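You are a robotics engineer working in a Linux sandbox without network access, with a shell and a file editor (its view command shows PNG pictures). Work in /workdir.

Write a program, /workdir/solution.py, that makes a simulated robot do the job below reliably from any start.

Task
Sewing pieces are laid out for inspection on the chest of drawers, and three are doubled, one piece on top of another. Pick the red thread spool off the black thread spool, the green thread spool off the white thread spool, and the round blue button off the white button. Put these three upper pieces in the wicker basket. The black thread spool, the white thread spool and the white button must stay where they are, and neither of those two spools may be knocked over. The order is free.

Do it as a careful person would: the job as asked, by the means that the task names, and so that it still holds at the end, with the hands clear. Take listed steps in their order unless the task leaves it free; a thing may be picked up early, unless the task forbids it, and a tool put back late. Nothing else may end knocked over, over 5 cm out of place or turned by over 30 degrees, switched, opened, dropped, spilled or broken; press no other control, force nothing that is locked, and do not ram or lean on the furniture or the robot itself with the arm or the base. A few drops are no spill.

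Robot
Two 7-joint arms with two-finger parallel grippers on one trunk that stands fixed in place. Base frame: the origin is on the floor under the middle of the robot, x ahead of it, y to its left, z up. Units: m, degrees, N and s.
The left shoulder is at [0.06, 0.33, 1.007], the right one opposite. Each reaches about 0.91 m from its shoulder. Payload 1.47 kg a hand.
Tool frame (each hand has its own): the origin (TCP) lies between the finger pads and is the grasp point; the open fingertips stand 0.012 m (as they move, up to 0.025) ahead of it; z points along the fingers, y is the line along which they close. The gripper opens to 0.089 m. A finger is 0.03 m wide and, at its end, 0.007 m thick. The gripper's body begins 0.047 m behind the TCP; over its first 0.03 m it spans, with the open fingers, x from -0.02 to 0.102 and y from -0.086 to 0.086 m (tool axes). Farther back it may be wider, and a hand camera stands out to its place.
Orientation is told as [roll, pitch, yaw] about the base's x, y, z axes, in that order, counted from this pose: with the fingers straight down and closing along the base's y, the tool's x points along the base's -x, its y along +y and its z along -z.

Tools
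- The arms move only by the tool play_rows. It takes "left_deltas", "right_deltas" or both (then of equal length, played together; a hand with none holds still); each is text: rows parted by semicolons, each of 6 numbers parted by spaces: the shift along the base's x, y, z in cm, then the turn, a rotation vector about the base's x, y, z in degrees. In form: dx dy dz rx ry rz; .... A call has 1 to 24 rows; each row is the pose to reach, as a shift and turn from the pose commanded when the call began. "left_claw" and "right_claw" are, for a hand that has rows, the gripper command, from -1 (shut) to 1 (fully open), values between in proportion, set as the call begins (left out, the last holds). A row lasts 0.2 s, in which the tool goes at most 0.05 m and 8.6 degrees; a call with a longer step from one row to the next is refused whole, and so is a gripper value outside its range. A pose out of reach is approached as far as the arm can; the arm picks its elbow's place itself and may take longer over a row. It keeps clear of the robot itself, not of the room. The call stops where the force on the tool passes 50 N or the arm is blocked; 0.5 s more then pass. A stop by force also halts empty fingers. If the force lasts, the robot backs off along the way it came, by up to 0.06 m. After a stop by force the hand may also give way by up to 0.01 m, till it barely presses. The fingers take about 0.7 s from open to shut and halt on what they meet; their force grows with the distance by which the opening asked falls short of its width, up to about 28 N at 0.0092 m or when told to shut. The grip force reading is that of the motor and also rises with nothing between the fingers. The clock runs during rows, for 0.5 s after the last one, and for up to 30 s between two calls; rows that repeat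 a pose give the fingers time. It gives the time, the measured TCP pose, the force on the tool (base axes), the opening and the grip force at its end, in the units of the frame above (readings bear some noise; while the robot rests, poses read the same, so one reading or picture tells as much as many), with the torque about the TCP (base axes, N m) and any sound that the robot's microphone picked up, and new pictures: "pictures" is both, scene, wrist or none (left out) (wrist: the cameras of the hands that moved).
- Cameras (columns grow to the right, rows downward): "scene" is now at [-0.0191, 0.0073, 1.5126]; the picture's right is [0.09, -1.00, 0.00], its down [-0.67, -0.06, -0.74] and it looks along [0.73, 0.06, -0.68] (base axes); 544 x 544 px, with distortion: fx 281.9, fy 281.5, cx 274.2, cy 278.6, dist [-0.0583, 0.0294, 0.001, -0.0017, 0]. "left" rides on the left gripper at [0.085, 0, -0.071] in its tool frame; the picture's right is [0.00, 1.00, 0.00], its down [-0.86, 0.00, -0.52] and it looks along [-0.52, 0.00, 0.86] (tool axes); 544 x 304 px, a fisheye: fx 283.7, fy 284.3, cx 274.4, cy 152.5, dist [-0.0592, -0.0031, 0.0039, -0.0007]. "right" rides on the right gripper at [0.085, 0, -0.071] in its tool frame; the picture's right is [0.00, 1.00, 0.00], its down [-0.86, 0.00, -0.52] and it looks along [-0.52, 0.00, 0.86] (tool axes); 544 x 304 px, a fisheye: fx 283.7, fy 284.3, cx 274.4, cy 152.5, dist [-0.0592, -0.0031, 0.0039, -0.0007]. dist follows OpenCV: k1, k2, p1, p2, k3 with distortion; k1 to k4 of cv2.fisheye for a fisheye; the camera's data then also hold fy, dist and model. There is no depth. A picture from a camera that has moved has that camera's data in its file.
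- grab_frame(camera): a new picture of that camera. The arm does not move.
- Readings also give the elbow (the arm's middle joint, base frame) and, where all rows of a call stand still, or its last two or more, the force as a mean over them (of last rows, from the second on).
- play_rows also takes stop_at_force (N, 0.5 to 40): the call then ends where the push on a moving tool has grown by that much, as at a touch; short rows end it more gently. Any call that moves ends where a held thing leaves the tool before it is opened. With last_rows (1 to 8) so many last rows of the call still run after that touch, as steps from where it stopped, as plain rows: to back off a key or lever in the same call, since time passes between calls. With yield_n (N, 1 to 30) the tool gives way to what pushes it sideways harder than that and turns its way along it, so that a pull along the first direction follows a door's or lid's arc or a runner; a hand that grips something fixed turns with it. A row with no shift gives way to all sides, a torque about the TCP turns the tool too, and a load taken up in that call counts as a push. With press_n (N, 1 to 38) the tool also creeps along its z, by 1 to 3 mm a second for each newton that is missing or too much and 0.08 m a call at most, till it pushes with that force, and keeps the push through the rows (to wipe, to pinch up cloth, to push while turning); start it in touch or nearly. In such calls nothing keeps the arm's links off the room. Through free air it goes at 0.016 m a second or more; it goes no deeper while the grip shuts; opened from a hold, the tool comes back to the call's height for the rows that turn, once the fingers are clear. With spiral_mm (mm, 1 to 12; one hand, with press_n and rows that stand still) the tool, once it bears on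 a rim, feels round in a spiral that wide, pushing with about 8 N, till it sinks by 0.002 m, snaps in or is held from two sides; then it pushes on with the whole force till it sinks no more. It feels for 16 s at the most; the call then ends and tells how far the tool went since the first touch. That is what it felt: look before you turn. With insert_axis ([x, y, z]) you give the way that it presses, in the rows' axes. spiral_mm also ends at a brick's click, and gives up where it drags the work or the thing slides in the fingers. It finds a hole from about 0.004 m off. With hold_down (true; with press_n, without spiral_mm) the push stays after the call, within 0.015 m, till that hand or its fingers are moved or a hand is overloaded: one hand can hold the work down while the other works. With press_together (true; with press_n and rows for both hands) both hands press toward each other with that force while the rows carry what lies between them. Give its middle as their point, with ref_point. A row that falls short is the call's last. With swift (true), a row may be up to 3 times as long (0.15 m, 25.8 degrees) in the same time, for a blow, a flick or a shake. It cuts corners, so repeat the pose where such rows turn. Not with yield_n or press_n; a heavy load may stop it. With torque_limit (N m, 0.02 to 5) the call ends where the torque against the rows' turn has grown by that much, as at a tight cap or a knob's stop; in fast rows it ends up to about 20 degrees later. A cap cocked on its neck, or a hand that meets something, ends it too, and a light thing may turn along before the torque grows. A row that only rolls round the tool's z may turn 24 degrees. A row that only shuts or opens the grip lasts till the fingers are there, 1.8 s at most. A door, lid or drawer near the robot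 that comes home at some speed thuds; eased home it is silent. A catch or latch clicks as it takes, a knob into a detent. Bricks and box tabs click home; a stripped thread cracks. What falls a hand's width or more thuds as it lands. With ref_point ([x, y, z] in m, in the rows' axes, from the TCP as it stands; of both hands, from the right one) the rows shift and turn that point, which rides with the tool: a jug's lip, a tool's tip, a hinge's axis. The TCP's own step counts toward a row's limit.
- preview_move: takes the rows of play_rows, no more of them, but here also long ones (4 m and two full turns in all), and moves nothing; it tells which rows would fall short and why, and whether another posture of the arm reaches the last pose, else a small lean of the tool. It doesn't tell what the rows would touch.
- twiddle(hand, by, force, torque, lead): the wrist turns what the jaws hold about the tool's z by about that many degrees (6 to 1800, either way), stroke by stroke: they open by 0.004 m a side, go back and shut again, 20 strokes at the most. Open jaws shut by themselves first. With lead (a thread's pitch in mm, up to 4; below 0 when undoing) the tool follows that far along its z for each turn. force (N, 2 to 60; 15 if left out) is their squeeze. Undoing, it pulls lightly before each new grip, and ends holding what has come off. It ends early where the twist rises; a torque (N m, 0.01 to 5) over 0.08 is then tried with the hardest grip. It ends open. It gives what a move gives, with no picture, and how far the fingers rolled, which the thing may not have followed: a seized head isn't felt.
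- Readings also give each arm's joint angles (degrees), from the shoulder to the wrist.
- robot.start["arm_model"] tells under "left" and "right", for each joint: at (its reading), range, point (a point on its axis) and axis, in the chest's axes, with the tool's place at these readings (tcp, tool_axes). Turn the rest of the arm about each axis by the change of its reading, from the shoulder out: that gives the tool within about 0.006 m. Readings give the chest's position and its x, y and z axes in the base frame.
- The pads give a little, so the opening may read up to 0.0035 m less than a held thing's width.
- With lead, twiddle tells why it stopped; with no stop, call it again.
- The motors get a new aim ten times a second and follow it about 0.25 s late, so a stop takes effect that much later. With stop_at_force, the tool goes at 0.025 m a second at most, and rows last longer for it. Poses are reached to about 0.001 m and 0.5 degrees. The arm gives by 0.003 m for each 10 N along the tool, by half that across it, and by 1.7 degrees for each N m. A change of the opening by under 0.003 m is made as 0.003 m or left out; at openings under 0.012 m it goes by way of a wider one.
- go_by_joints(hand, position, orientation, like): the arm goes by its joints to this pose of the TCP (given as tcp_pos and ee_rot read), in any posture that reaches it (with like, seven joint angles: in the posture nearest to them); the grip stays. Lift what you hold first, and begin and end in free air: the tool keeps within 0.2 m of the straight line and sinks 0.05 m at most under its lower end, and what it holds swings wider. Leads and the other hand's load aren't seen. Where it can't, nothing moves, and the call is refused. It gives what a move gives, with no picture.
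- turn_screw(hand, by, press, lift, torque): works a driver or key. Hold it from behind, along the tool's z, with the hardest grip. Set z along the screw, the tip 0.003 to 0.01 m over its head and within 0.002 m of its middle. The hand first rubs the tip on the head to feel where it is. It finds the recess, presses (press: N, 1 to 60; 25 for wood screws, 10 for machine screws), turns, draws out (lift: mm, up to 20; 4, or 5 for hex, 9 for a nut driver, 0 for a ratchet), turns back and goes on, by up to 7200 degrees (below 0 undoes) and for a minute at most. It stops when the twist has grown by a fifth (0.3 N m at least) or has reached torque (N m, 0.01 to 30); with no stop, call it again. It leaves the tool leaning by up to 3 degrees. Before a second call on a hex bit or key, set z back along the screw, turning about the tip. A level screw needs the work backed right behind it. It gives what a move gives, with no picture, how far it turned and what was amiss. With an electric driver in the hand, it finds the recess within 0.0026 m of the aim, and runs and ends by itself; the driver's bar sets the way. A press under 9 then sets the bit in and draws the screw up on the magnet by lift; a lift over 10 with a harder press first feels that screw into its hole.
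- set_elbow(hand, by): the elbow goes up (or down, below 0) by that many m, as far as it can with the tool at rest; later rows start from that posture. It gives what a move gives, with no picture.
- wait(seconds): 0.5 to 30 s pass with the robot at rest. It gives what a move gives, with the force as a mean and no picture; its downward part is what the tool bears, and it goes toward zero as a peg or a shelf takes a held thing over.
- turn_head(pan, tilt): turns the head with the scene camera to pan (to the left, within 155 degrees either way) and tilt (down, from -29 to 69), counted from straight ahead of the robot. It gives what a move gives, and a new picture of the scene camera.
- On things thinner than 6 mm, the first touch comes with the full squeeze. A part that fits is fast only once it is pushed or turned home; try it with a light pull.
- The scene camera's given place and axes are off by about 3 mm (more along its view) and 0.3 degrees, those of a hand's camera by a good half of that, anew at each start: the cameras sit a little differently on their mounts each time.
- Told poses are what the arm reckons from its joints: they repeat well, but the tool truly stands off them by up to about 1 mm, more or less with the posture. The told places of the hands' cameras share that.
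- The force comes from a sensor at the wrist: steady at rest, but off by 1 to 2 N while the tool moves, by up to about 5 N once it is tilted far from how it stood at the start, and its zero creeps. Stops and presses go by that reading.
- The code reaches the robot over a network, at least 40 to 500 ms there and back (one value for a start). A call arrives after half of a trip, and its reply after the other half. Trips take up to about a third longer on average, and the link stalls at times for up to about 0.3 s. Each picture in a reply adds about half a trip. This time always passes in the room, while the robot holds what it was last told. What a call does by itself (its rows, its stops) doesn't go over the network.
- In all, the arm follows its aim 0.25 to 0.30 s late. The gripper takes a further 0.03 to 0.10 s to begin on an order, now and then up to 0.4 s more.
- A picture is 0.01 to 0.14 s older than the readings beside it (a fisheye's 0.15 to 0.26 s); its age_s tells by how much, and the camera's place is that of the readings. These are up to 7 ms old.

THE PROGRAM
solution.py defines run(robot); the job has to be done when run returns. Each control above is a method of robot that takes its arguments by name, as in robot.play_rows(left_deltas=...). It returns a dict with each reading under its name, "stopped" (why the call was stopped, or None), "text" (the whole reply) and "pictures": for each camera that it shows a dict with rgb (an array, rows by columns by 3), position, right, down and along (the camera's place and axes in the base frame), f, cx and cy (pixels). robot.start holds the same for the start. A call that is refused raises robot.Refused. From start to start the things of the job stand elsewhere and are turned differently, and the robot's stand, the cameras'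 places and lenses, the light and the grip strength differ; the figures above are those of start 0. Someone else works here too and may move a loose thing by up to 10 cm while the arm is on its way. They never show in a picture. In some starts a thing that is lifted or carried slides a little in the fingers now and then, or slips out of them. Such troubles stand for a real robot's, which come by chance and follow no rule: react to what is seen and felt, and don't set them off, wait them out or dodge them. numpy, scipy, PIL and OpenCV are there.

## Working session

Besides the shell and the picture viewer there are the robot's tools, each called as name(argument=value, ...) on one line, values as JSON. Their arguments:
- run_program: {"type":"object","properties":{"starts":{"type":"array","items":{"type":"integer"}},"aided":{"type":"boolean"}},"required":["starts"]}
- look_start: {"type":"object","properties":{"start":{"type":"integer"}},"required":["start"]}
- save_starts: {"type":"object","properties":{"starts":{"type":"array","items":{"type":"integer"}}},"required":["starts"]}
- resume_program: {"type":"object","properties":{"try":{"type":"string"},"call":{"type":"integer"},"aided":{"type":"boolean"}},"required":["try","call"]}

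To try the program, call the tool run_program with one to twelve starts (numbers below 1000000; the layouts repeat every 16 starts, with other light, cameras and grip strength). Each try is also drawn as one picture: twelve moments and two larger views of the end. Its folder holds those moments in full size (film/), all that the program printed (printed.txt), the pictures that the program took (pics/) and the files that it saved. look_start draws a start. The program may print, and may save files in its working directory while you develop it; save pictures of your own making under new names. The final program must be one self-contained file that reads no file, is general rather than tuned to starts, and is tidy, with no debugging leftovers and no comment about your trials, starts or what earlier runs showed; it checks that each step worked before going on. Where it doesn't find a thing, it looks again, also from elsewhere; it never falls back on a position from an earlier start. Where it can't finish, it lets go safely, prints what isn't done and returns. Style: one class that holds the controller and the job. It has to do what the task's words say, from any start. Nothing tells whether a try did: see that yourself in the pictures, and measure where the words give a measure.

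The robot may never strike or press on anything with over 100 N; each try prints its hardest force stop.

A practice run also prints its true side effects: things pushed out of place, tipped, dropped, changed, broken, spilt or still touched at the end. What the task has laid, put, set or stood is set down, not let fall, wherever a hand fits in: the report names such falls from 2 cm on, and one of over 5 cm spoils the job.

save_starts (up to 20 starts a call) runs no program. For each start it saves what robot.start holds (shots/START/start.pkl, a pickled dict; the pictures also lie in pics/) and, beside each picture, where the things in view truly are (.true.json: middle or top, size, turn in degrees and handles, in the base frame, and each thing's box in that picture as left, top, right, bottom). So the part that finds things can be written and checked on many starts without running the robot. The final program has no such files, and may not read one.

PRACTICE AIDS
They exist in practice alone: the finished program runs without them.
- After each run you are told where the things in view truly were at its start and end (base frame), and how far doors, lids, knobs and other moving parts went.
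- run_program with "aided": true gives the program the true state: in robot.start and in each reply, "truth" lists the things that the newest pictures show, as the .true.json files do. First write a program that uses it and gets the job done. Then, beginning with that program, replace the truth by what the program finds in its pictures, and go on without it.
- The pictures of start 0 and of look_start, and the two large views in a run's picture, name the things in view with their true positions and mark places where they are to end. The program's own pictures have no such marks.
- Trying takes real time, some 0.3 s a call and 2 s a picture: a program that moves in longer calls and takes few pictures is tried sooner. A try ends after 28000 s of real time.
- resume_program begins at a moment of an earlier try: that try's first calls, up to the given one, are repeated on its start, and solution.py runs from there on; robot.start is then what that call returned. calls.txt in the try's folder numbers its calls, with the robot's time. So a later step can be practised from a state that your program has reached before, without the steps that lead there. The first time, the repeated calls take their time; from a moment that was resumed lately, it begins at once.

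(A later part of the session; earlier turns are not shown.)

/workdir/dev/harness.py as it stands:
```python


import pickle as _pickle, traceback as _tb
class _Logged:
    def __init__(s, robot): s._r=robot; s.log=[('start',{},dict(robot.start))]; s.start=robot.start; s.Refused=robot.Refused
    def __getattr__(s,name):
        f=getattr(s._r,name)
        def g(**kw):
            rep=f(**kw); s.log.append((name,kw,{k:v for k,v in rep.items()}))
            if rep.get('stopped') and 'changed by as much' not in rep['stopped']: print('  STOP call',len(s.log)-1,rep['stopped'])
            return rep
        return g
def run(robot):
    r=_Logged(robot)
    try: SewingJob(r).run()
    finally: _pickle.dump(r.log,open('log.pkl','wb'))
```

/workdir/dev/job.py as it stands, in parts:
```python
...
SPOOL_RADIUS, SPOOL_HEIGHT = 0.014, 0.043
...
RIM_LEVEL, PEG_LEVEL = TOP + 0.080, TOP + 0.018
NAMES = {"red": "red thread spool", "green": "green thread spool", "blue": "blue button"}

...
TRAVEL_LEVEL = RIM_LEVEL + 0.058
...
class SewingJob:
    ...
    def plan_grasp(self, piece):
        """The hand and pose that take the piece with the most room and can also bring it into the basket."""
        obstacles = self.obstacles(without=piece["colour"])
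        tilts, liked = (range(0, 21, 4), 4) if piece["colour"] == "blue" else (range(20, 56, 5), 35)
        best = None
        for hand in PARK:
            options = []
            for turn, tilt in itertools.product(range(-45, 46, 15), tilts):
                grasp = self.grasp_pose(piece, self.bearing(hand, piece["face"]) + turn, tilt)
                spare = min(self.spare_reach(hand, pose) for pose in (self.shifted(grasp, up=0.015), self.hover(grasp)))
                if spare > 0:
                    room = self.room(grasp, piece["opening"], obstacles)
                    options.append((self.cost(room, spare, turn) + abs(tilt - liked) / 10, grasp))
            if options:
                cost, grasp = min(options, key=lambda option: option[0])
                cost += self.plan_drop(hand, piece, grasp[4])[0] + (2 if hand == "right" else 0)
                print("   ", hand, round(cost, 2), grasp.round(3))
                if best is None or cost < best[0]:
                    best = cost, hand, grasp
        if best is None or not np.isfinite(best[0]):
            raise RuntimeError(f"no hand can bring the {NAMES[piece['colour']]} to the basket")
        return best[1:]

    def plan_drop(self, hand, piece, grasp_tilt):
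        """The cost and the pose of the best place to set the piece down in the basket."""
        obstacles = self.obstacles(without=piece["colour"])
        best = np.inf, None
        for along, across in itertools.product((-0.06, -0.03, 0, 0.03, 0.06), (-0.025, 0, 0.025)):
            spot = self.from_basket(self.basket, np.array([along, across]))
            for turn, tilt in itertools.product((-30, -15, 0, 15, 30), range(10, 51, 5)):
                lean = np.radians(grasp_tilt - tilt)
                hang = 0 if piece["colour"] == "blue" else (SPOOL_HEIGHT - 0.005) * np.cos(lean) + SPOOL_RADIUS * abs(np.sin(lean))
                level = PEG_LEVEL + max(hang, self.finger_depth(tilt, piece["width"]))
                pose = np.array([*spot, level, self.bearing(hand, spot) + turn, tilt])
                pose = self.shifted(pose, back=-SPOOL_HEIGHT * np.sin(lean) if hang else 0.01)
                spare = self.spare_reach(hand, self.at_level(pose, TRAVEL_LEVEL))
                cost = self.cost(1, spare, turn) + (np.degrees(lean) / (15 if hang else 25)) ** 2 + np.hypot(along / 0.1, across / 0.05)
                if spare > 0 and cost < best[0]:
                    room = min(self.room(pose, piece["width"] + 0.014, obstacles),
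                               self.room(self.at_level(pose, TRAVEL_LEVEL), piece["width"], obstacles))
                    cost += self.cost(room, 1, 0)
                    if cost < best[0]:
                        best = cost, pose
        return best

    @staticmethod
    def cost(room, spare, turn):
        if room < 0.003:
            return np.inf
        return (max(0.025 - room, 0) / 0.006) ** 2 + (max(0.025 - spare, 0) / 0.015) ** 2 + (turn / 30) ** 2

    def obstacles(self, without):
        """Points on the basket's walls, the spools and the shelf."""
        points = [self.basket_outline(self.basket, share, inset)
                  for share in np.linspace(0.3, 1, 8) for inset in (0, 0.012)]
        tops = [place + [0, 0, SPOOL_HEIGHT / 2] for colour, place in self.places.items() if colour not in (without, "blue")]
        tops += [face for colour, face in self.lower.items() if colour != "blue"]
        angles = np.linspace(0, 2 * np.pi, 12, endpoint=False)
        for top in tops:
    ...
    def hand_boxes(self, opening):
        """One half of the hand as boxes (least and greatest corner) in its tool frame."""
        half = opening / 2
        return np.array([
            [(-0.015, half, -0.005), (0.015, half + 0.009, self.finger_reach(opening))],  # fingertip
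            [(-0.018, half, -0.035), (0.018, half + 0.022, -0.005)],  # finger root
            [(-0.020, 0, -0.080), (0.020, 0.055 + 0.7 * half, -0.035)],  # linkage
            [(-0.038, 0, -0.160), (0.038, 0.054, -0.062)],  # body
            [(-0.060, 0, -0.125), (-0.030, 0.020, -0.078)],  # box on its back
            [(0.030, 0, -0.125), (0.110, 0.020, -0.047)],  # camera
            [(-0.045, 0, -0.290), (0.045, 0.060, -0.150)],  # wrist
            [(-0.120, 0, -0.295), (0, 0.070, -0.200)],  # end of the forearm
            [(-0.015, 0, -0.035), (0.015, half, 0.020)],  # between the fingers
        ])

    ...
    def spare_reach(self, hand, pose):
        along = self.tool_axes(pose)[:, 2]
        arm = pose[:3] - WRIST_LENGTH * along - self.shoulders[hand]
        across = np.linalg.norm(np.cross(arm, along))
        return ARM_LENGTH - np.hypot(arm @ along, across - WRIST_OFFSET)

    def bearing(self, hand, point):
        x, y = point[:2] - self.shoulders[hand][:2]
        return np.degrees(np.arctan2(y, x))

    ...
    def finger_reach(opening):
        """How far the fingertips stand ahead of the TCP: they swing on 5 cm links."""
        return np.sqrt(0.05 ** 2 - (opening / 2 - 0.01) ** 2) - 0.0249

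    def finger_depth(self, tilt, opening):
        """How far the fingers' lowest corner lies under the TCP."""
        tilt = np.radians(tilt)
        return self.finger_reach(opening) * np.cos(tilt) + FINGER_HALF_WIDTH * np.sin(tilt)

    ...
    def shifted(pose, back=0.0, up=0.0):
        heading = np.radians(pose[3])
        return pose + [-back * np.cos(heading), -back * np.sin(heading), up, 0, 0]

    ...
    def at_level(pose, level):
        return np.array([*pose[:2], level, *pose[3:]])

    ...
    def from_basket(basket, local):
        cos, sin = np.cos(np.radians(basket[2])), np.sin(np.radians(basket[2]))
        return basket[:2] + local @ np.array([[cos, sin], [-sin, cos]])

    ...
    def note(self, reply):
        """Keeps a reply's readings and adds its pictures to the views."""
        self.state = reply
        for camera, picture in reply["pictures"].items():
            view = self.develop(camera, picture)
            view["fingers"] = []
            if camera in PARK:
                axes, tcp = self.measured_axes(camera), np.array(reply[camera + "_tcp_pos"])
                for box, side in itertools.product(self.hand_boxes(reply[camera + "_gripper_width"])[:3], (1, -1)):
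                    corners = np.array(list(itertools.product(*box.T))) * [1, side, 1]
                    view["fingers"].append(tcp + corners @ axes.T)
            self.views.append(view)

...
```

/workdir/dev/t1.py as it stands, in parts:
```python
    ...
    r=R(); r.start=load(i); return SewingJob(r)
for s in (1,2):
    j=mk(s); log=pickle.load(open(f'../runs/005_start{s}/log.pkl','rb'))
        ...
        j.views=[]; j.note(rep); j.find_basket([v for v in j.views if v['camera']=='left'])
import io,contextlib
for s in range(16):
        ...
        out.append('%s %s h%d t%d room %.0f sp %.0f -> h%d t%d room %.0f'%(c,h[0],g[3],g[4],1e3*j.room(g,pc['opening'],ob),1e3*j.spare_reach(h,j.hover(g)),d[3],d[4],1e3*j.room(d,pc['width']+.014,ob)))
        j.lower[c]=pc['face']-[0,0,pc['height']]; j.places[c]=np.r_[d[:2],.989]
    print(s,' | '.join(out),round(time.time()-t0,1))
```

View /workdir/dev/b.png

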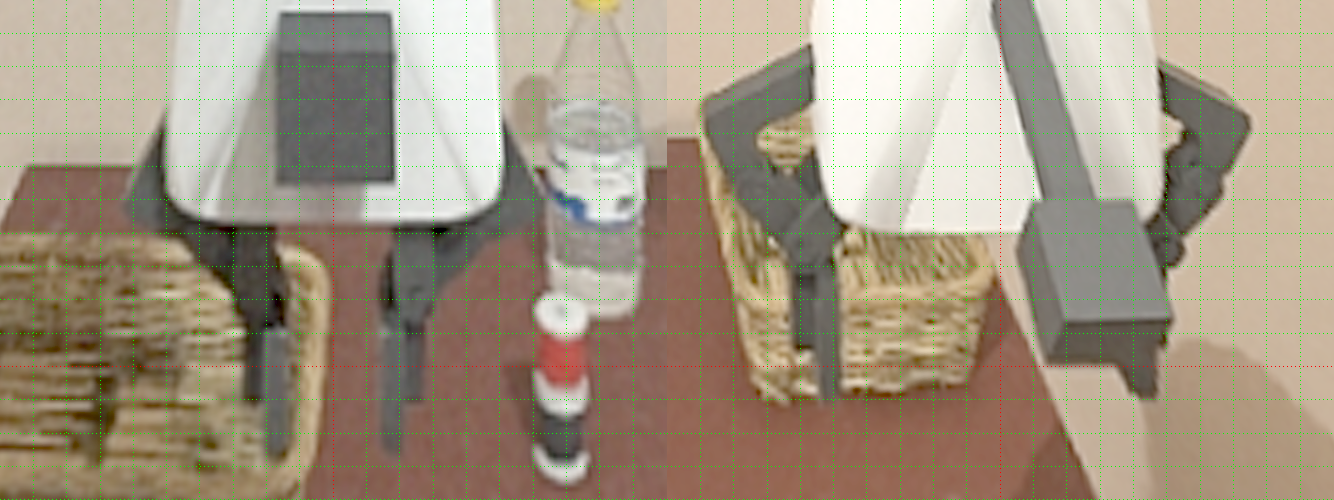

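```bash
cd /workdir/dev; python3 - <<'E'
s=open('job.py').read()
a=s.index('        half = opening / 2\n        return np.array([')
b=s.index('            [(-0.038, 0, -0.160)')
s=s[:a]+'''        half, tip = opening / 2, self.finger_reach(opening)
        return np.array([
            [(-0.015, half, tip - 0.015), (0.015, half + 0.007, tip)],  # fingertip
            [(-0.016, half, tip - 0.040), (0.016, half + 0.014, tip - 0.015)],  # finger
            [(-0.018, half, tip - 0.056), (0.018, half + 0.025, tip - 0.040)],  # knuckle
            [(-0.020, 0, tip - 0.066), (0.020, half + 0.040, tip - 0.056)],  # linkage
            [(-0.020, 0, tip - 0.100), (0.020, half + 0.052, tip - 0.066)],  # linkage
'''+s[b:]
s=s.replace('[:3], (1, -1))','[:4], (1, -1))')
s=s.replace('NAMES = {"red": "red thread spool", "green": "green thread spool", "blue": "blue button"}','NAMES = {"blue": "blue button", "red": "red thread spool", "green": "green thread spool"}')
a=s.index('    def plan_drop'); b=s.index('    @staticmethod\n    def cost')
s=s[:a]+'''    def plan_drop(self, hand, piece, grasp_tilt):
        """The cost and the pose of the best place to set the piece down in the basket."""
        obstacles = self.obstacles(without=piece["colour"])
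        others = [place for colour, place in self.places.items() if colour != piece["colour"]]
        options = []
        for along, across in itertools.product((-0.06, -0.045, -0.025, 0, 0.025, 0.045, 0.06), (-0.03, 0, 0.03)):
            spot = self.from_basket(self.basket, np.array([along, across]))
            if any(np.hypot(*(spot - place[:2])) < 0.035 for place in others):
                continue
            if piece["colour"] == "blue":
                spot_cost = np.hypot(along, across) / 0.05
            else:
                beyond = np.hypot(*(spot - self.shoulders[hand][:2])) - np.hypot(*(self.basket[:2] - self.shoulders[hand][:2]))
                spot_cost = abs(abs(along) - 0.05) / 0.04 + (0.06 - beyond) / 0.08
            for turn, tilt in itertools.product((-30, -15, 0, 15, 30), range(10, 51, 5)):
                lean = np.radians(grasp_tilt - tilt)
                hang = 0 if piece["colour"] == "blue" else (SPOOL_HEIGHT - 0.005) * np.cos(lean) + SPOOL_RADIUS * abs(np.sin(lean))
                level = PEG_LEVEL + max(hang, self.finger_depth(tilt, piece["width"]))
                pose = np.array([*spot, level, self.bearing(hand, spot) + turn, tilt])
                pose = self.shifted(pose, back=-SPOOL_HEIGHT * np.sin(lean) if hang else 0.01)
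                spare = self.spare_reach(hand, self.at_level(pose, TRAVEL_LEVEL))
                if spare > 0:
                    options.append((spot_cost + self.cost(1, spare, turn) + (np.degrees(lean) / (12 if hang else 25)) ** 2, pose))
        best = np.inf, None
        for cost, pose in sorted(options, key=lambda option: option[0]):
            if cost >= best[0]:
                break
            room = min(self.room(pose, piece["width"] + 0.014, obstacles),
                       self.room(self.at_level(pose, TRAVEL_LEVEL), piece["width"], obstacles))
            cost += self.cost(room, 1, 0)
            if cost < best[0]:
                best = cost, pose
        return best

'''+s[b:]
s=s.replace("(max(0.025 - room, 0) / 0.006) ** 2","(max(0.022 - room, 0) / 0.005) ** 2")
s=s.replace('''abs(tilt - liked) / 10, grasp))''','''abs(tilt - liked) / (5 if liked < 10 else 10), grasp))''')
open('job.py','w').write(s)
t=open('t1.py').read()
a=t.index('for s in (1,2)'); b=t.index('import io')
open('t2.py','w').write(t[:a]+t[b:].replace("j.places[c]=np.r_[d[:2],.989]","j.places[c]=np.r_[j.shifted(d,back=.043*np.sin(np.radians(g[4]-d[4])) if c!='blue' else -.01)[:2],.989]"))
E
python3 t2.py; cat job.py harness.py > ../solution.py
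```

```text
0 blue l h-45 t12 room 36 sp 14 -> h-18 t10 room 21 | red l h-37 t35 room 43 sp 68 -> h-37 t20 room 19 | green l h-43 t45 room 50 sp 45 -> h-1 t25 room 19 6.0
1 blue l h-36 t8 room 30 sp 28 -> h-13 t25 room 16 | red l h0 t35 room 9 sp 67 -> h-13 t25 room 17 | green l h-36 t35 room 52 sp 42 -> h-33 t25 room 18 4.8
2 blue l h-33 t4 room 21 sp 29 -> h-16 t10 room 6 | red l h-12 t20 room 12 sp 15 -> h0 t10 room 16 | green l h-33 t35 room 51 sp 63 -> h-15 t20 room 12 6.6
3 blue l h-45 t12 room 36 sp 17 -> h13 t20 room 9 | red l h-37 t35 room 43 sp 71 -> h11 t15 room 18 | green l h-43 t40 room 52 sp 30 -> h10 t25 room 11 6.1
4 blue l h-37 t16 room 35 sp 13 -> h-19 t10 room 21 | red l h-31 t35 room 42 sp 38 -> h-38 t20 room 20 | green r h12 t35 room 53 sp 127 -> h14 t30 room 12 4.3
5 blue l h-36 t4 room 24 sp 14 -> h18 t20 room 10 | red l h-29 t35 room 21 sp 96 -> h15 t20 room 16 | green l h-35 t35 room 52 sp 47 -> h-13 t15 room 15 7.0
6 blue l h-40 t12 room 37 sp 27 -> h21 t25 room 9 | red l h-33 t35 room 42 sp 75 -> h19 t15 room 19 | green l h-39 t40 room 51 sp 40 -> h18 t20 room 15 6.5
7 blue l h-30 t4 room 23 sp 48 -> h-42 t25 room 9 | red l h-8 t35 room 20 sp 119 -> h5 t15 room 15 | green l h-31 t35 room 51 sp 84 -> h-41 t15 room 19 6.7
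8 blue l h-34 t4 room 24 sp 24 -> h-2 t10 room 9 | red l h-42 t35 room 20 sp 98 -> h-45 t15 room 18 | green l h-34 t35 room 51 sp 58 -> h-33 t15 room 16 7.7
9 blue l h-38 t8 room 30 sp 17 -> h-44 t10 room 14 | red l h-31 t35 room 42 sp 82 -> h-42 t25 room 19 | green l h-37 t35 room 52 sp 30 -> h-17 t15 room 17 5.8
10 blue l h-78 t0 room 22 sp 13 -> h-48 t10 room 14 | red l h-56 t35 room 19 sp 86 -> h-43 t25 room 16 | green l h-33 t35 room 51 sp 67 -> h-17 t15 room 16 6.3
11 blue l h-40 t12 room 37 sp 22 -> h-28 t10 room 23 | red l h-33 t35 room 42 sp 70 -> h-9 t25 room 19 | green l h-38 t40 room 51 sp 35 -> h-29 t25 room 15 3.3
12 blue l h-46 t12 room 36 sp 28 -> h-50 t10 room 12 | red l h-38 t35 room 43 sp 85 -> h-46 t20 room 20 | green l h-44 t40 room 52 sp 43 -> h-30 t20 room 14 7.6
13 blue l h-32 t4 room 24 sp 36 -> h-45 t20 room 9 | red l h-25 t30 room 21 sp 94 -> h2 t15 room 15 | green l h-32 t35 room 51 sp 71 -> h-44 t15 room 18 6.9
14 blue l h-46 t12 room 36 sp 27 -> h-49 t25 room 9 | red l h-38 t35 room 43 sp 83 -> h-2 t20 room 12 | green l h-44 t40 room 52 sp 42 -> h-1 t25 room 9 4.6
15 blue l h-38 t4 room 23 sp 30 -> h22 t15 room 22 | red l h-30 t35 room 37 sp 115 -> h4 t25 room 20 | green l h-37 t35 room 52 sp 65 -> h22 t15 room 13 3.5
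```

run_program(starts=[0,1,2,4], aided=true)

```text
start 0: the program ran to its end; ended at 89 s after 36 calls; force stops 0; side effects: thread is still touched; picture: runs/007_start0/film.png
truly, at the start (base frame, m): button middle [0.537, -0.15, 0.955], turned 180.0 degrees; peg basket middle [0.641, 0.134, 0.99], turned -94.0 degrees; thread spool middle [0.657, -0.13, 1.014], turned 180.0 degrees; thread spool middle [0.657, -0.23, 1.014], turned 180.0 degrees; thread spool middle [0.657, -0.13, 0.971], turned 180.0 degrees; thread spool middle [0.657, -0.23, 0.971], turned 180.0 degrees; clothes peg middle [0.626, 0.09, 0.963], turned 89.0 degrees; sprung jaw of the clothes peg middle [0.631, 0.169, 0.963], turned to -0.0 degrees (shut 0.0, open 16.0); sprung jaw of the clothes peg middle [0.633, 0.096, 0.963], turned to -0.0 degrees (shut 0.0, open 16.0); broken half button middle [0.559, -0.243, 0.952], turned -150.0 degrees; clothes peg middle [0.638, 0.174, 0.963], turned -94.0 degrees; clothes peg middle [0.644, 0.091, 0.963], turned 85.0 degrees; sprung jaw of the clothes peg middle [0.651, 0.096, 0.963], turned to -0.0 degrees (shut 0.0, open 16.0); clothes peg middle [0.649, 0.174, 0.963], turned 87.0 degrees; sprung jaw of the clothes peg middle [0.656, 0.179, 0.963], turned to -0.0 degrees (shut 0.0, open 16.0); clothes peg middle [0.661, 0.088, 0.963], turned 89.0 degrees
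truly, at the end (base frame, m): button middle [0.633, 0.137, 0.97], turned -151.0 degrees; peg basket middle [0.641, 0.134, 0.99], turned -94.0 degrees; thread spool middle [0.645, 0.087, 1.073], turned -179.0 degrees; thread spool middle [0.657, -0.23, 1.014], turned 180.0 degrees; thread spool middle [0.657, -0.13, 0.971], turned 180.0 degrees; thread spool middle [0.657, -0.23, 0.971], turned 180.0 degrees; button middle [0.537, -0.15, 0.952], turned 180.0 degrees; sprung jaw of the clothes peg middle [0.651, 0.096, 0.963], turned to -0.0 degrees (shut 0.0, open 16.0); clothes peg middle [0.644, 0.091, 0.963], turned 85.0 degrees; clothes peg middle [0.661, 0.088, 0.963], turned 89.0 degrees; sprung jaw of the clothes peg middle [0.633, 0.096, 0.963], turned to -0.0 degrees (shut 0.0, open 16.0); sprung jaw of the clothes peg middle [0.668, 0.094, 0.963], turned to -0.0 degrees (shut 0.0, open 16.0); clothes peg middle [0.626, 0.09, 0.963], turned 89.0 degrees; clothes peg middle [0.678, 0.091, 0.963], turned 87.0 degrees; sprung jaw of the clothes peg middle [0.617, 0.096, 0.963], turned to -0.0 degrees (shut 0.0, open 16.0); sprung jaw of the clothes peg middle [0.685, 0.097, 0.963], turned to -0.0 degrees (shut 0.0, open 16.0)
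truly, parts that move: sprung jaw of the clothes peg turns from 0 (shut) to 16 (open) degrees: -0 at the start, -0 to -0 on the way, -0 at the end; sprung jaw of the clothes peg turns from 0 (shut) to 16 (open) degrees: -0 at the start, -0 to -0 on the way, -0 at the end; sprung jaw of the clothes peg turns from 0 (shut) to 16 (open) degrees: -0 at the start, -0 to -0 on the way, -0 at the end; sprung jaw of the clothes peg turns from 0 (shut) to 16 (open) degrees: -0 at the start, -0 to -0 on the way, -0 at the end; roll of the lint roller turns from 0 (shut) to 360 (open) degrees: -0 at the start, -0 to -0 on the way, -0 at the end; sprung jaw of the clothes peg turns from 0 (shut) to 16 (open) degrees: -0 at the start, -0 to -0 on the way, -0 at the end; sprung jaw of the clothes peg turns from 0 (shut) to 16 (open) degrees: -0 at the start, -0 to -0 on the way, -0 at the end; sprung jaw of the clothes peg turns from 0 (shut) to 16 (open) degrees: -0 at the start, -0 to -0 on the way, -0 at the end
    basket [ 0.6413  0.1341 85.9898] 0.0697 0.064
survey 8.8 [ 0.641  0.134 85.99 ] {'blue': array([ 0.5366, -0.1492,  0.9563]), 'red': array([ 0.6551, -0.13  ,  1.0095]), 'green': array([ 0.654 , -0.23  ,  1.0094])}
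    left 2.09 [  0.533  -0.145   0.979 -45.138  12.   ]
    right 10.87 [ 0.535 -0.15   0.979 35.798  4.   ]
pick blue left [  0.533  -0.145   0.979 -45.138  12.   ]
    aim 15.4 [ 0.5376 -0.1512  0.957 ] 0.68
    aim 17.8 [ 0.5391 -0.1532  0.957 ] 0.87
touch -0.0001
    basket [ 0.6407  0.1327 84.7419] 0.0221 0.086
drop [  0.632   0.137   0.995 -18.602  10.   ] [ 0.641  0.133 84.742]
set down True -0.0001
    basket [ 0.6426  0.1354 86.7633] 0.0702 0.05
survey 47.3 [ 0.643  0.135 86.763] {'blue': array([0.6339, 0.1354, 0.9708]), 'red': array([ 0.6572, -0.1296,  1.0071]), 'green': array([ 0.6544, -0.2302,  1.0091])}
    left 2.76 [  0.657  -0.13    1.031 -37.567  35.   ]
    right 10.24 [ 0.657 -0.13   1.031 18.566 35.   ]
pick red left [  0.657  -0.13    1.031 -37.567  35.   ]
    aim 54.2 [ 0.6572 -0.1306  1.036 ] 0.8
    aim 56.3 [ 0.6572 -0.1311  1.036 ] 0.57
    basket [ 0.6421  0.1334 85.5775] 0.0142 0.113
Setback: the basket is not where it was seen
    basket [ 0.6427  0.1333 85.7636] 0.0143 0.114
Setback: the basket is not where it was seen
    basket [ 0.6426  0.1332 85.768 ] 0.0143 0.112
Setback: the basket is not where it was seen
    basket [ 0.6423  0.1334 85.2522] 0.0142 0.108
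Setback: the basket is not where it was seen
    basket [ 0.6425  0.1335 85.7456] 0.0143 0.112
Setback: the basket is not where it was seen
    basket [ 0.6425  0.1331 85.2533] 0.0143 0.114
Setback: the basket is not where it was seen
    basket [ 0.6422  0.1332 85.4734] 0.0142 0.117
Setback: the basket is not where it was seen
    basket [ 0.6428  0.1334 85.1807] 0.0144 0.108
Setback: the basket is not where it was seen
    basket [ 0.6423  0.1329 85.5251] 0.0142 0.117
Setback: the basket is not where it was seen
    basket [ 0.6424  0.1327 85.6432] 0.0143 0.112
Setback: the basket is not where it was seen
    basket [ 0.6425  0.1331 85.2473] 0.0146 0.104
Setback: the basket is not where it was seen
Not done: the red thread spool is not seen in the basket.
Not done: the green thread spool is not seen in the basket.

start 1: the program ran to its end; ended at 111 s after 48 calls; force stops 0; side effects: thread is still touched; picture: runs/007_start1/film.png
truly, at the start (base frame, m): button middle [0.57, -0.052, 0.955], turned 180.0 degrees; peg basket middle [0.761, 0.138, 0.99], turned 80.0 degrees; thread spool middle [0.69, -0.032, 1.014], turned 180.0 degrees; thread spool middle [0.69, -0.132, 1.014], turned 180.0 degrees; thread spool middle [0.69, -0.032, 0.971], turned 180.0 degrees; thread spool middle [0.69, -0.132, 0.971], turned 180.0 degrees; broken half button middle [0.592, -0.145, 0.952], turned -150.0 degrees
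truly, at the end (base frame, m): button middle [0.803, 0.132, 0.96], turned 86.0 degrees; peg basket middle [0.761, 0.138, 0.99], turned 80.0 degrees; thread spool middle [0.761, 0.114, 0.989], turned 172.0 degrees; thread spool middle [0.775, 0.184, 1.065], turned -150.0 degrees; thread spool middle [0.69, -0.033, 0.971], turned 180.0 degrees; thread spool middle [0.69, -0.132, 0.971], turned 180.0 degrees; button middle [0.57, -0.052, 0.952], turned 180.0 degrees; clothes peg middle [0.78, 0.179, 0.963], turned -97.0 degrees; sprung jaw of the clothes peg middle [0.773, 0.175, 0.963], turned to -0.0 degrees (shut 0.0, open 16.0); sprung jaw of the clothes peg middle [0.789, 0.173, 0.963], turned to -0.0 degrees (shut 0.0, open 16.0); clothes peg middle [0.763, 0.18, 0.963], turned -101.0 degrees; clothes peg middle [0.797, 0.177, 0.963], turned -101.0 degrees; sprung jaw of the clothes peg middle [0.755, 0.176, 0.963], turned to -0.0 degrees (shut 0.0, open 16.0); clothes peg middle [0.808, 0.179, 0.963], turned 81.0 degrees; clothes peg middle [0.746, 0.185, 0.963], turned -97.0 degrees; sprung jaw of the clothes peg middle [0.816, 0.184, 0.963], turned to -0.0 degrees (shut 0.0, open 16.0)
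truly, parts that move: roll of the lint roller turns from 0 (shut) to 360 (open) degrees: -0 at the start, -0 to -0 on the way, -0 at the end; sprung jaw of the clothes peg turns from 0 (shut) to 16 (open) degrees: -0 at the start, -0 to -0 on the way, -0 at the end; sprung jaw of the clothes peg turns from 0 (shut) to 16 (open) degrees: -0 at the start, -0 to -0 on the way, -0 at the end; sprung jaw of the clothes peg turns from 0 (shut) to 16 (open) degrees: -0 at the start, -0 to -0 on the way, -0 at the end; sprung jaw of the clothes peg turns from 0 (shut) to 16 (open) degrees: -0 at the start, -0 to -0 on the way, -0 at the end; sprung jaw of the clothes peg turns from 0 (shut) to 16 (open) degrees: -0 at the start, -0 to -0 on the way, -0 at the end; sprung jaw of the clothes peg turns from 0 (shut) to 16 (open) degrees: -0 at the start, -0 to -0 on the way, -0 at the end; top chest drawer slides from 0 (shut) to 343 (open) mm: 0 at the start, 0 to 0 on the way, 0 at the end
.82
    basket [ 0.7618  0.1375 80.2933] 0.0165 0.125
drop [  0.762   0.114   1.007 -17.137  30.   ] [ 0.762  0.138 80.293]
set down True 0.0023
    basket [ 0.7619  0.1393 80.7006] 0.0534 0.084
survey 70.9 [ 0.762  0.139 80.701] {'blue': array([ 0.8887, -0.0708,  0.974 ]), 'red': array([0.7605, 0.1156, 0.9855]), 'green': array([ 0.6902, -0.1314,  1.01  ])}
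Setback: no hand can bring the blue button to the basket
    basket [ 0.7623  0.1391 80.366 ] 0.0528 0.091
survey 72.8 [ 0.762  0.139 80.366] {'blue': array([ 0.8871, -0.0709,  0.9747]), 'red': array([0.7602, 0.1156, 0.9861]), 'green': array([ 0.6896, -0.1317,  1.0115])}
Setback: no hand can bring the blue button to the basket
    basket [ 0.7627  0.1394 80.6102] 0.0523 0.1
survey 74.6 [ 0.763  0.139 80.61 ] {'blue': array([ 0.8879, -0.0708,  0.9745]), 'red': array([0.7609, 0.1158, 0.9855]), 'green': array([ 0.6894, -0.1316,  1.0113])}
Setback: no hand can bring the blue button to the basket
    basket [ 0.7628  0.1395 80.6048] 0.0523 0.098
survey 76.5 [ 0.763  0.14  80.605] {'blue': array([ 0.8885, -0.0707,  0.9745]), 'red': array([0.7606, 0.1154, 0.9857]), 'green': array([ 0.6892, -0.1317,  1.0117])}
Setback: no hand can bring the blue button to the basket
    basket [ 0.7619  0.1393 80.6158] 0.0529 0.089
survey 78.4 [ 0.762  0.139 80.616] {'blue': array([ 0.8891, -0.0708,  0.9744]), 'red': array([0.7605, 0.1154, 0.986 ]), 'green': array([ 0.6898, -0.1317,  1.0114])}
Setback: no hand can bring the blue button to the basket
    basket [ 0.7629  0.1394 80.7599] 0.0524 0.1
survey 80.2 [ 0.763  0.139 80.76 ] {'blue': array([ 0.8879, -0.0707,  0.9746]), 'red': array([0.7607, 0.1156, 0.9857]), 'green': array([ 0.6892, -0.1317,  1.0118])}
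Setback: no hand can bring the blue button to the basket
    basket [ 0.7626  0.1394 80.6619] 0.0526 0.097
survey 91.4 [ 0.763  0.139 80.662] {'red': array([0.7603, 0.1153, 0.9858]), 'green': array([ 0.6893, -0.1314,  1.0117])}
    left 8.04 [  0.689  -0.131   1.031 -36.254  35.   ]
    right inf [ 0.689 -0.131  1.031 17.504 35.   ]
pick green left [  0.689  -0.131   1.031 -36.254  35.   ]
    aim 96.4 [ 0.6903 -0.1324  1.036 ] 0.83
    aim 98.5 [ 0.6898 -0.1329  1.036 ] 0.57
    basket [ 0.7611  0.1402 80.6517] 0.0147 0.161
Setback: the basket is not where it was seen
    basket [ 0.762   0.1411 80.5772] 0.0146 0.179
Setback: the basket is not where it was seen
Not done: the blue button is not seen in the basket.
Not done: the green thread spool is not seen in the basket.

start 2: the program ran to its end; ended at 99 s after 41 calls; force stops 0; side effects: thread is still touched; picture: runs/007_start2/film.png
truly, at the start (base frame, m): button middle [0.57, -0.013, 0.955], turned 180.0 degrees; peg basket middle [0.657, 0.157, 0.99], turned 169.0 degrees; thread spool middle [0.69, 0.007, 1.014], turned 180.0 degrees; thread spool middle [0.69, -0.093, 1.014], turned 180.0 degrees; thread spool middle [0.69, 0.007, 0.971], turned 180.0 degrees; thread spool middle [0.69, -0.093, 0.971], turned 180.0 degrees; broken half button middle [0.592, -0.106, 0.952], turned -150.0 degrees; sprung jaw of the clothes peg middle [0.615, 0.118, 0.963], turned to -0.0 degrees (shut 0.0, open 16.0); sprung jaw of the clothes peg middle [0.614, 0.135, 0.963], turned to -0.0 degrees (shut 0.0, open 16.0); clothes peg middle [0.61, 0.125, 0.963], turned -11.0 degrees; clothes peg middle [0.61, 0.143, 0.963], turned -8.0 degrees
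truly, at the end (base frame, m): button middle [0.616, 0.167, 0.97], turned -164.0 degrees; peg basket middle [0.657, 0.157, 0.99], turned 169.0 degrees; thread spool middle [0.707, 0.149, 1.072], turned -169.0 degrees; thread spool middle [0.69, -0.093, 1.014], turned 180.0 degrees; thread spool middle [0.69, 0.007, 0.971], turned -180.0 degrees; thread spool middle [0.69, -0.093, 0.971], turned 180.0 degrees; button middle [0.57, -0.013, 0.952], turned 180.0 degrees; clothes peg middle [0.696, 0.144, 0.963], turned -10.0 degrees; sprung jaw of the clothes peg middle [0.7, 0.136, 0.963], turned to -0.0 degrees (shut 0.0, open 16.0); clothes peg middle [0.697, 0.155, 0.963], turned 169.0 degrees; sprung jaw of the clothes peg middle [0.693, 0.163, 0.963], turned to -0.0 degrees (shut 0.0, open 16.0); clothes peg middle [0.697, 0.126, 0.963], turned -12.0 degrees; clothes peg middle [0.702, 0.171, 0.963], turned 172.0 degrees; sprung jaw of the clothes peg middle [0.702, 0.118, 0.963], turned to -0.0 degrees (shut 0.0, open 16.0); sprung jaw of the clothes peg middle [0.697, 0.179, 0.963], turned to -0.0 degrees (shut 0.0, open 16.0); sprung jaw of the clothes peg middle [0.715, 0.186, 0.963], turned to -0.0 degrees (shut 0.0, open 16.0)
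truly, parts that move: sprung jaw of the clothes peg turns from 0 (shut) to 16 (open) degrees: -0 at the start, -0 to -0 on the way, -0 at the end; sprung jaw of the clothes peg turns from 0 (shut) to 16 (open) degrees: -0 at the start, -0 to -0 on the way, -0 at the end; roll of the lint roller turns from 0 (shut) to 360 (open) degrees: -0 at the start, -0 to -0 on the way, -0 at the end; sprung jaw of the clothes peg turns from 0 (shut) to 16 (open) degrees: -0 at the start, -0 to -0 on the way, -0 at the end; sprung jaw of the clothes peg turns from 0 (shut) to 16 (open) degrees: -0 at the start, -0 to -0 on the way, -0 at the end; sprung jaw of the clothes peg turns from 0 (shut) to 16 (open) degrees: -0 at the start, -0 to -0 on the way, -0 at the end; sprung jaw of the clothes peg turns from 0 (shut) to 16 (open) degrees: -0 at the start, -0 to -0 on the way, -0 at the end; sprung jaw of the clothes peg turns from 0 (shut) to 16 (open) degrees: -0 at the start, -0 to -0 on the way, -0 at the end
695, -0.0121,  0.956 ])}
    left 10.54 [ 5.6800e-01 -1.1000e-02  9.7900e-01 -3.3888e+01  4.0000e+00]
    right 12.74 [ 5.6500e-01 -1.5000e-02  9.7900e-01  3.1977e+01  1.2000e+01]
pick blue left [ 5.6800e-01 -1.1000e-02  9.7900e-01 -3.3888e+01  4.0000e+00]
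    aim 15.4 [ 0.5725 -0.0111  0.957 ] 0.7
    aim 17.6 [ 0.573  -0.0116  0.957 ] 0.82
touch -0.0007
    basket [  0.6484   0.16   -11.3216] 0.0173 0.129
    basket [6.612000e-01 1.585000e-01 1.689815e+02] 0.0177 0.096
    basket [  0.648    0.1606 -10.8306] 0.0179 0.088
    basket [  0.6506   0.1596 -11.3228] 0.0177 0.104
drop [  0.614   0.168   0.995 -16.298  10.   ] [  0.651   0.16  -11.323]
set down True -0.0006
    basket [  0.6593   0.1573 -11.201 ] 0.0657 0.068
survey 55.0 [  0.659   0.157 -11.201] {'green': array([ 0.6891, -0.0912,  1.0071]), 'red': array([0.689 , 0.0078, 1.0077]), 'blue': array([0.6182, 0.1683, 0.9693])}
    left 10.8 [ 6.8900e-01  8.0000e-03  1.0310e+00 -1.2133e+01  2.0000e+01]
    right 13.51 [6.8900e-01 8.0000e-03 1.0310e+00 5.8241e+01 3.5000e+01]
pick red left [ 6.8900e-01  8.0000e-03  1.0310e+00 -1.2133e+01  2.0000e+01]
    aim 61.1 [0.691  0.0093 1.036 ] 0.9
    aim 63.0 [0.693  0.0088 1.036 ] 0.78
    basket [  0.7406   0.1392 -13.687 ] 0.0167 0.115
    basket [ 0.7668  0.1406 -8.8879] 0.0159 0.172
    basket [  0.6578   0.1607 -10.9999] 0.0124 0.158
Setback: the basket is not where it was seen
    basket [  0.6574   0.1603 -10.5681] 0.0121 0.171
Setback: the basket is not where it was seen
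    basket [  0.6583   0.1609 -11.2296] 0.0122 0.169
Setback: the basket is not where it was seen
    basket [  0.6582   0.1606 -11.3465] 0.0122 0.173
Setback: the basket is not where it was seen
    basket [  0.6578   0.1609 -11.3495] 0.0123 0.165
Setback: the basket is not where it was seen
    basket [  0.6577   0.1605 -11.5351] 0.0122 0.172
Setback: the basket is not where it was seen
    basket [  0.6583   0.1608 -11.4356] 0.0122 0.175
Setback: the basket is not where it was seen
    basket [  0.6573   0.1607 -11.064 ] 0.0121 0.177
Setback: the basket is not where it was seen
    basket [  0.6571   0.1591 -10.1853] 0.0121 0.176
Setback: the basket is not where it was seen
    basket [  0.6586   0.1605 -11.0629] 0.0124 0.172
Setback: the basket is not where it was seen
    basket [  0.6574   0.1606 -11.0071] 0.0122 0.163
Setback: the basket is not where it was seen
Not done: the red thread spool is not seen in the basket.
Not done: the green thread spool is not seen in the basket.

start 4: the program ran to its end; ended at 90 s after 36 calls; force stops 0; side effects: thread is still touched; picture: runs/007_start4/film.png
truly, at the start (base frame, m): button middle [0.611, -0.1, 0.955], turned 180.0 degrees; peg basket middle [0.583, 0.148, 0.99], turned -94.0 degrees; thread spool middle [0.731, -0.08, 1.014], turned 180.0 degrees; thread spool middle [0.731, -0.18, 1.014], turned 180.0 degrees; thread spool middle [0.731, -0.08, 0.971], turned 180.0 degrees; thread spool middle [0.731, -0.18, 0.971], turned 180.0 degrees; lint roller middle [0.577, -0.379, 0.976], turned -80.0 degrees; broken half button middle [0.633, -0.193, 0.952], turned -150.0 degrees; clothes peg middle [0.551, 0.105, 0.963], turned 85.0 degrees; sprung jaw of the clothes peg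 middle [0.559, 0.11, 0.963], turned to -0.0 degrees (shut 0.0, open 16.0); clothes peg middle [0.568, 0.104, 0.963], turned 89.0 degrees; sprung jaw of the clothes peg middle [0.556, 0.185, 0.963], turned to -0.0 degrees (shut 0.0, open 16.0); sprung jaw of the clothes peg middle [0.575, 0.11, 0.963], turned to -0.0 degrees (shut 0.0, open 16.0); clothes peg middle [0.563, 0.19, 0.963], turned -91.0 degrees; sprung jaw of the clothes peg middle [0.573, 0.183, 0.963], turned to -0.0 degrees (shut 0.0, open 16.0); clothes peg middle [0.585, 0.105, 0.963], turned 85.0 degrees
truly, at the end (base frame, m): button middle [0.579, 0.153, 0.97], turned -161.0 degrees; peg basket middle [0.583, 0.148, 0.99], turned -94.0 degrees; thread spool middle [0.588, 0.101, 1.072], turned 174.0 degrees; thread spool middle [0.731, -0.18, 1.014], turned 180.0 degrees; thread spool middle [0.731, -0.08, 0.971], turned 180.0 degrees; thread spool middle [0.731, -0.18, 0.971], turned 180.0 degrees; button middle [0.611, -0.1, 0.952], turned 180.0 degrees; sprung jaw of the clothes peg middle [0.593, 0.11, 0.963], turned to -0.0 degrees (shut 0.0, open 16.0); clothes peg middle [0.585, 0.105, 0.963], turned 85.0 degrees; clothes peg middle [0.603, 0.102, 0.963], turned 89.0 degrees; sprung jaw of the clothes peg middle [0.575, 0.11, 0.963], turned to -0.0 degrees (shut 0.0, open 16.0); sprung jaw of the clothes peg middle [0.61, 0.108, 0.963], turned to -0.0 degrees (shut 0.0, open 16.0); clothes peg middle [0.568, 0.104, 0.963], turned 89.0 degrees; clothes peg middle [0.62, 0.105, 0.963], turned 86.0 degrees; sprung jaw of the clothes peg middle [0.559, 0.11, 0.963], turned to -0.0 degrees (shut 0.0, open 16.0); sprung jaw of the clothes peg middle [0.627, 0.11, 0.963], turned to -0.0 degrees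 (shut 0.0, open 16.0)
truly, parts that move: sprung jaw of the clothes peg turns from 0 (shut) to 16 (open) degrees: -0 at the start, -0 to -0 on the way, -0 at the end; sprung jaw of the clothes peg turns from 0 (shut) to 16 (open) degrees: -0 at the start, -0 to -0 on the way, -0 at the end; sprung jaw of the clothes peg turns from 0 (shut) to 16 (open) degrees: -0 at the start, -0 to -0 on the way, -0 at the end; sprung jaw of the clothes peg turns from 0 (shut) to 16 (open) degrees: -0 at the start, -0 to -0 on the way, -0 at the end; roll of the lint roller turns from 0 (shut) to 360 (open) degrees: -0 at the start, -0 to -0 on the way, -0 at the end; sprung jaw of the clothes peg turns from 0 (shut) to 16 (open) degrees: -0 at the start, -0 to -0 on the way, -0 at the end; sprung jaw of the clothes peg turns from 0 (shut) to 16 (open) degrees: -0 at the start, -0 to -0 on the way, -0 at the end; sprung jaw of the clothes peg turns from 0 (shut) to 16 (open) degrees: -0 at the start, -0 to -0 on the way, -0 at the end
    basket [ 0.5853  0.1521 86.0873] 0.0791 0.05
survey 8.9 [ 0.585  0.152 86.087] {'green': array([ 0.7295, -0.178 ,  1.011 ]), 'blue': array([ 0.6118, -0.0974,  0.957 ]), 'red': array([ 0.7305, -0.078 ,  1.011 ])}
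    left 3.0 [  0.607  -0.094   0.979 -37.749  16.   ]
    right 7.46 [ 0.61  -0.098  0.979 37.865  4.   ]
pick blue left [  0.607  -0.094   0.979 -37.749  16.   ]
    aim 15.4 [ 0.6108 -0.0989  0.957 ] 0.68
    aim 17.8 [ 0.6123 -0.0999  0.957 ] 0.84
touch 0.0005
    basket [ 0.5812  0.1492 86.0107] 0.0221 0.071
drop [  0.576   0.155   0.995 -18.699  10.   ] [ 0.581  0.149 86.011]
set down True 0.0003
    basket [ 0.5854  0.1518 85.9912] 0.0788 0.055
survey 47.1 [ 0.585  0.152 85.991] {'green': array([ 0.7304, -0.1781,  1.0103]), 'blue': array([0.58  , 0.1552, 0.9723]), 'red': array([ 0.7313, -0.0774,  1.0105])}
    left 2.77 [  0.731  -0.077   1.031 -31.243  35.   ]
    right 8.63 [ 0.731 -0.077  1.031 20.626 35.   ]
pick red left [  0.731  -0.077   1.031 -31.243  35.   ]
    aim 54.2 [ 0.7308 -0.0784  1.036 ] 0.83
    aim 56.4 [ 0.7313 -0.0789  1.036 ] 0.54
    basket [ 0.5826  0.1503 85.8032] 0.0142 0.096
Setback: the basket is not where it was seen
    basket [ 0.582   0.1501 86.0193] 0.0138 0.1
Setback: the basket is not where it was seen
    basket [ 0.5825  0.1506 85.8078] 0.0142 0.101
Setback: the basket is not where it was seen
    basket [ 0.5818  0.1503 85.8587] 0.0139 0.101
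Setback: the basket is not where it was seen
    basket [ 0.5823  0.1505 85.8205] 0.0139 0.104
Setback: the basket is not where it was seen
    basket [ 0.5825  0.1503 85.9166] 0.0141 0.103
Setback: the basket is not where it was seen
    basket [ 0.5823  0.1505 85.8503] 0.014 0.093
Setback: the basket is not where it was seen
    basket [ 0.5823  0.1505 85.9114] 0.014 0.096
Setback: the basket is not where it was seen
    basket [ 0.5824  0.1504 85.8559] 0.0139 0.104
Setback: the basket is not where it was seen
    basket [ 0.5823  0.1502 86.0392] 0.0142 0.095
Setback: the basket is not where it was seen
    basket [ 0.5821  0.1505 85.9432] 0.0139 0.103
Setback: the basket is not where it was seen
Not done: the red thread spool is not seen in the basket.
Not done: the green thread spool is not seen in the basket.
```

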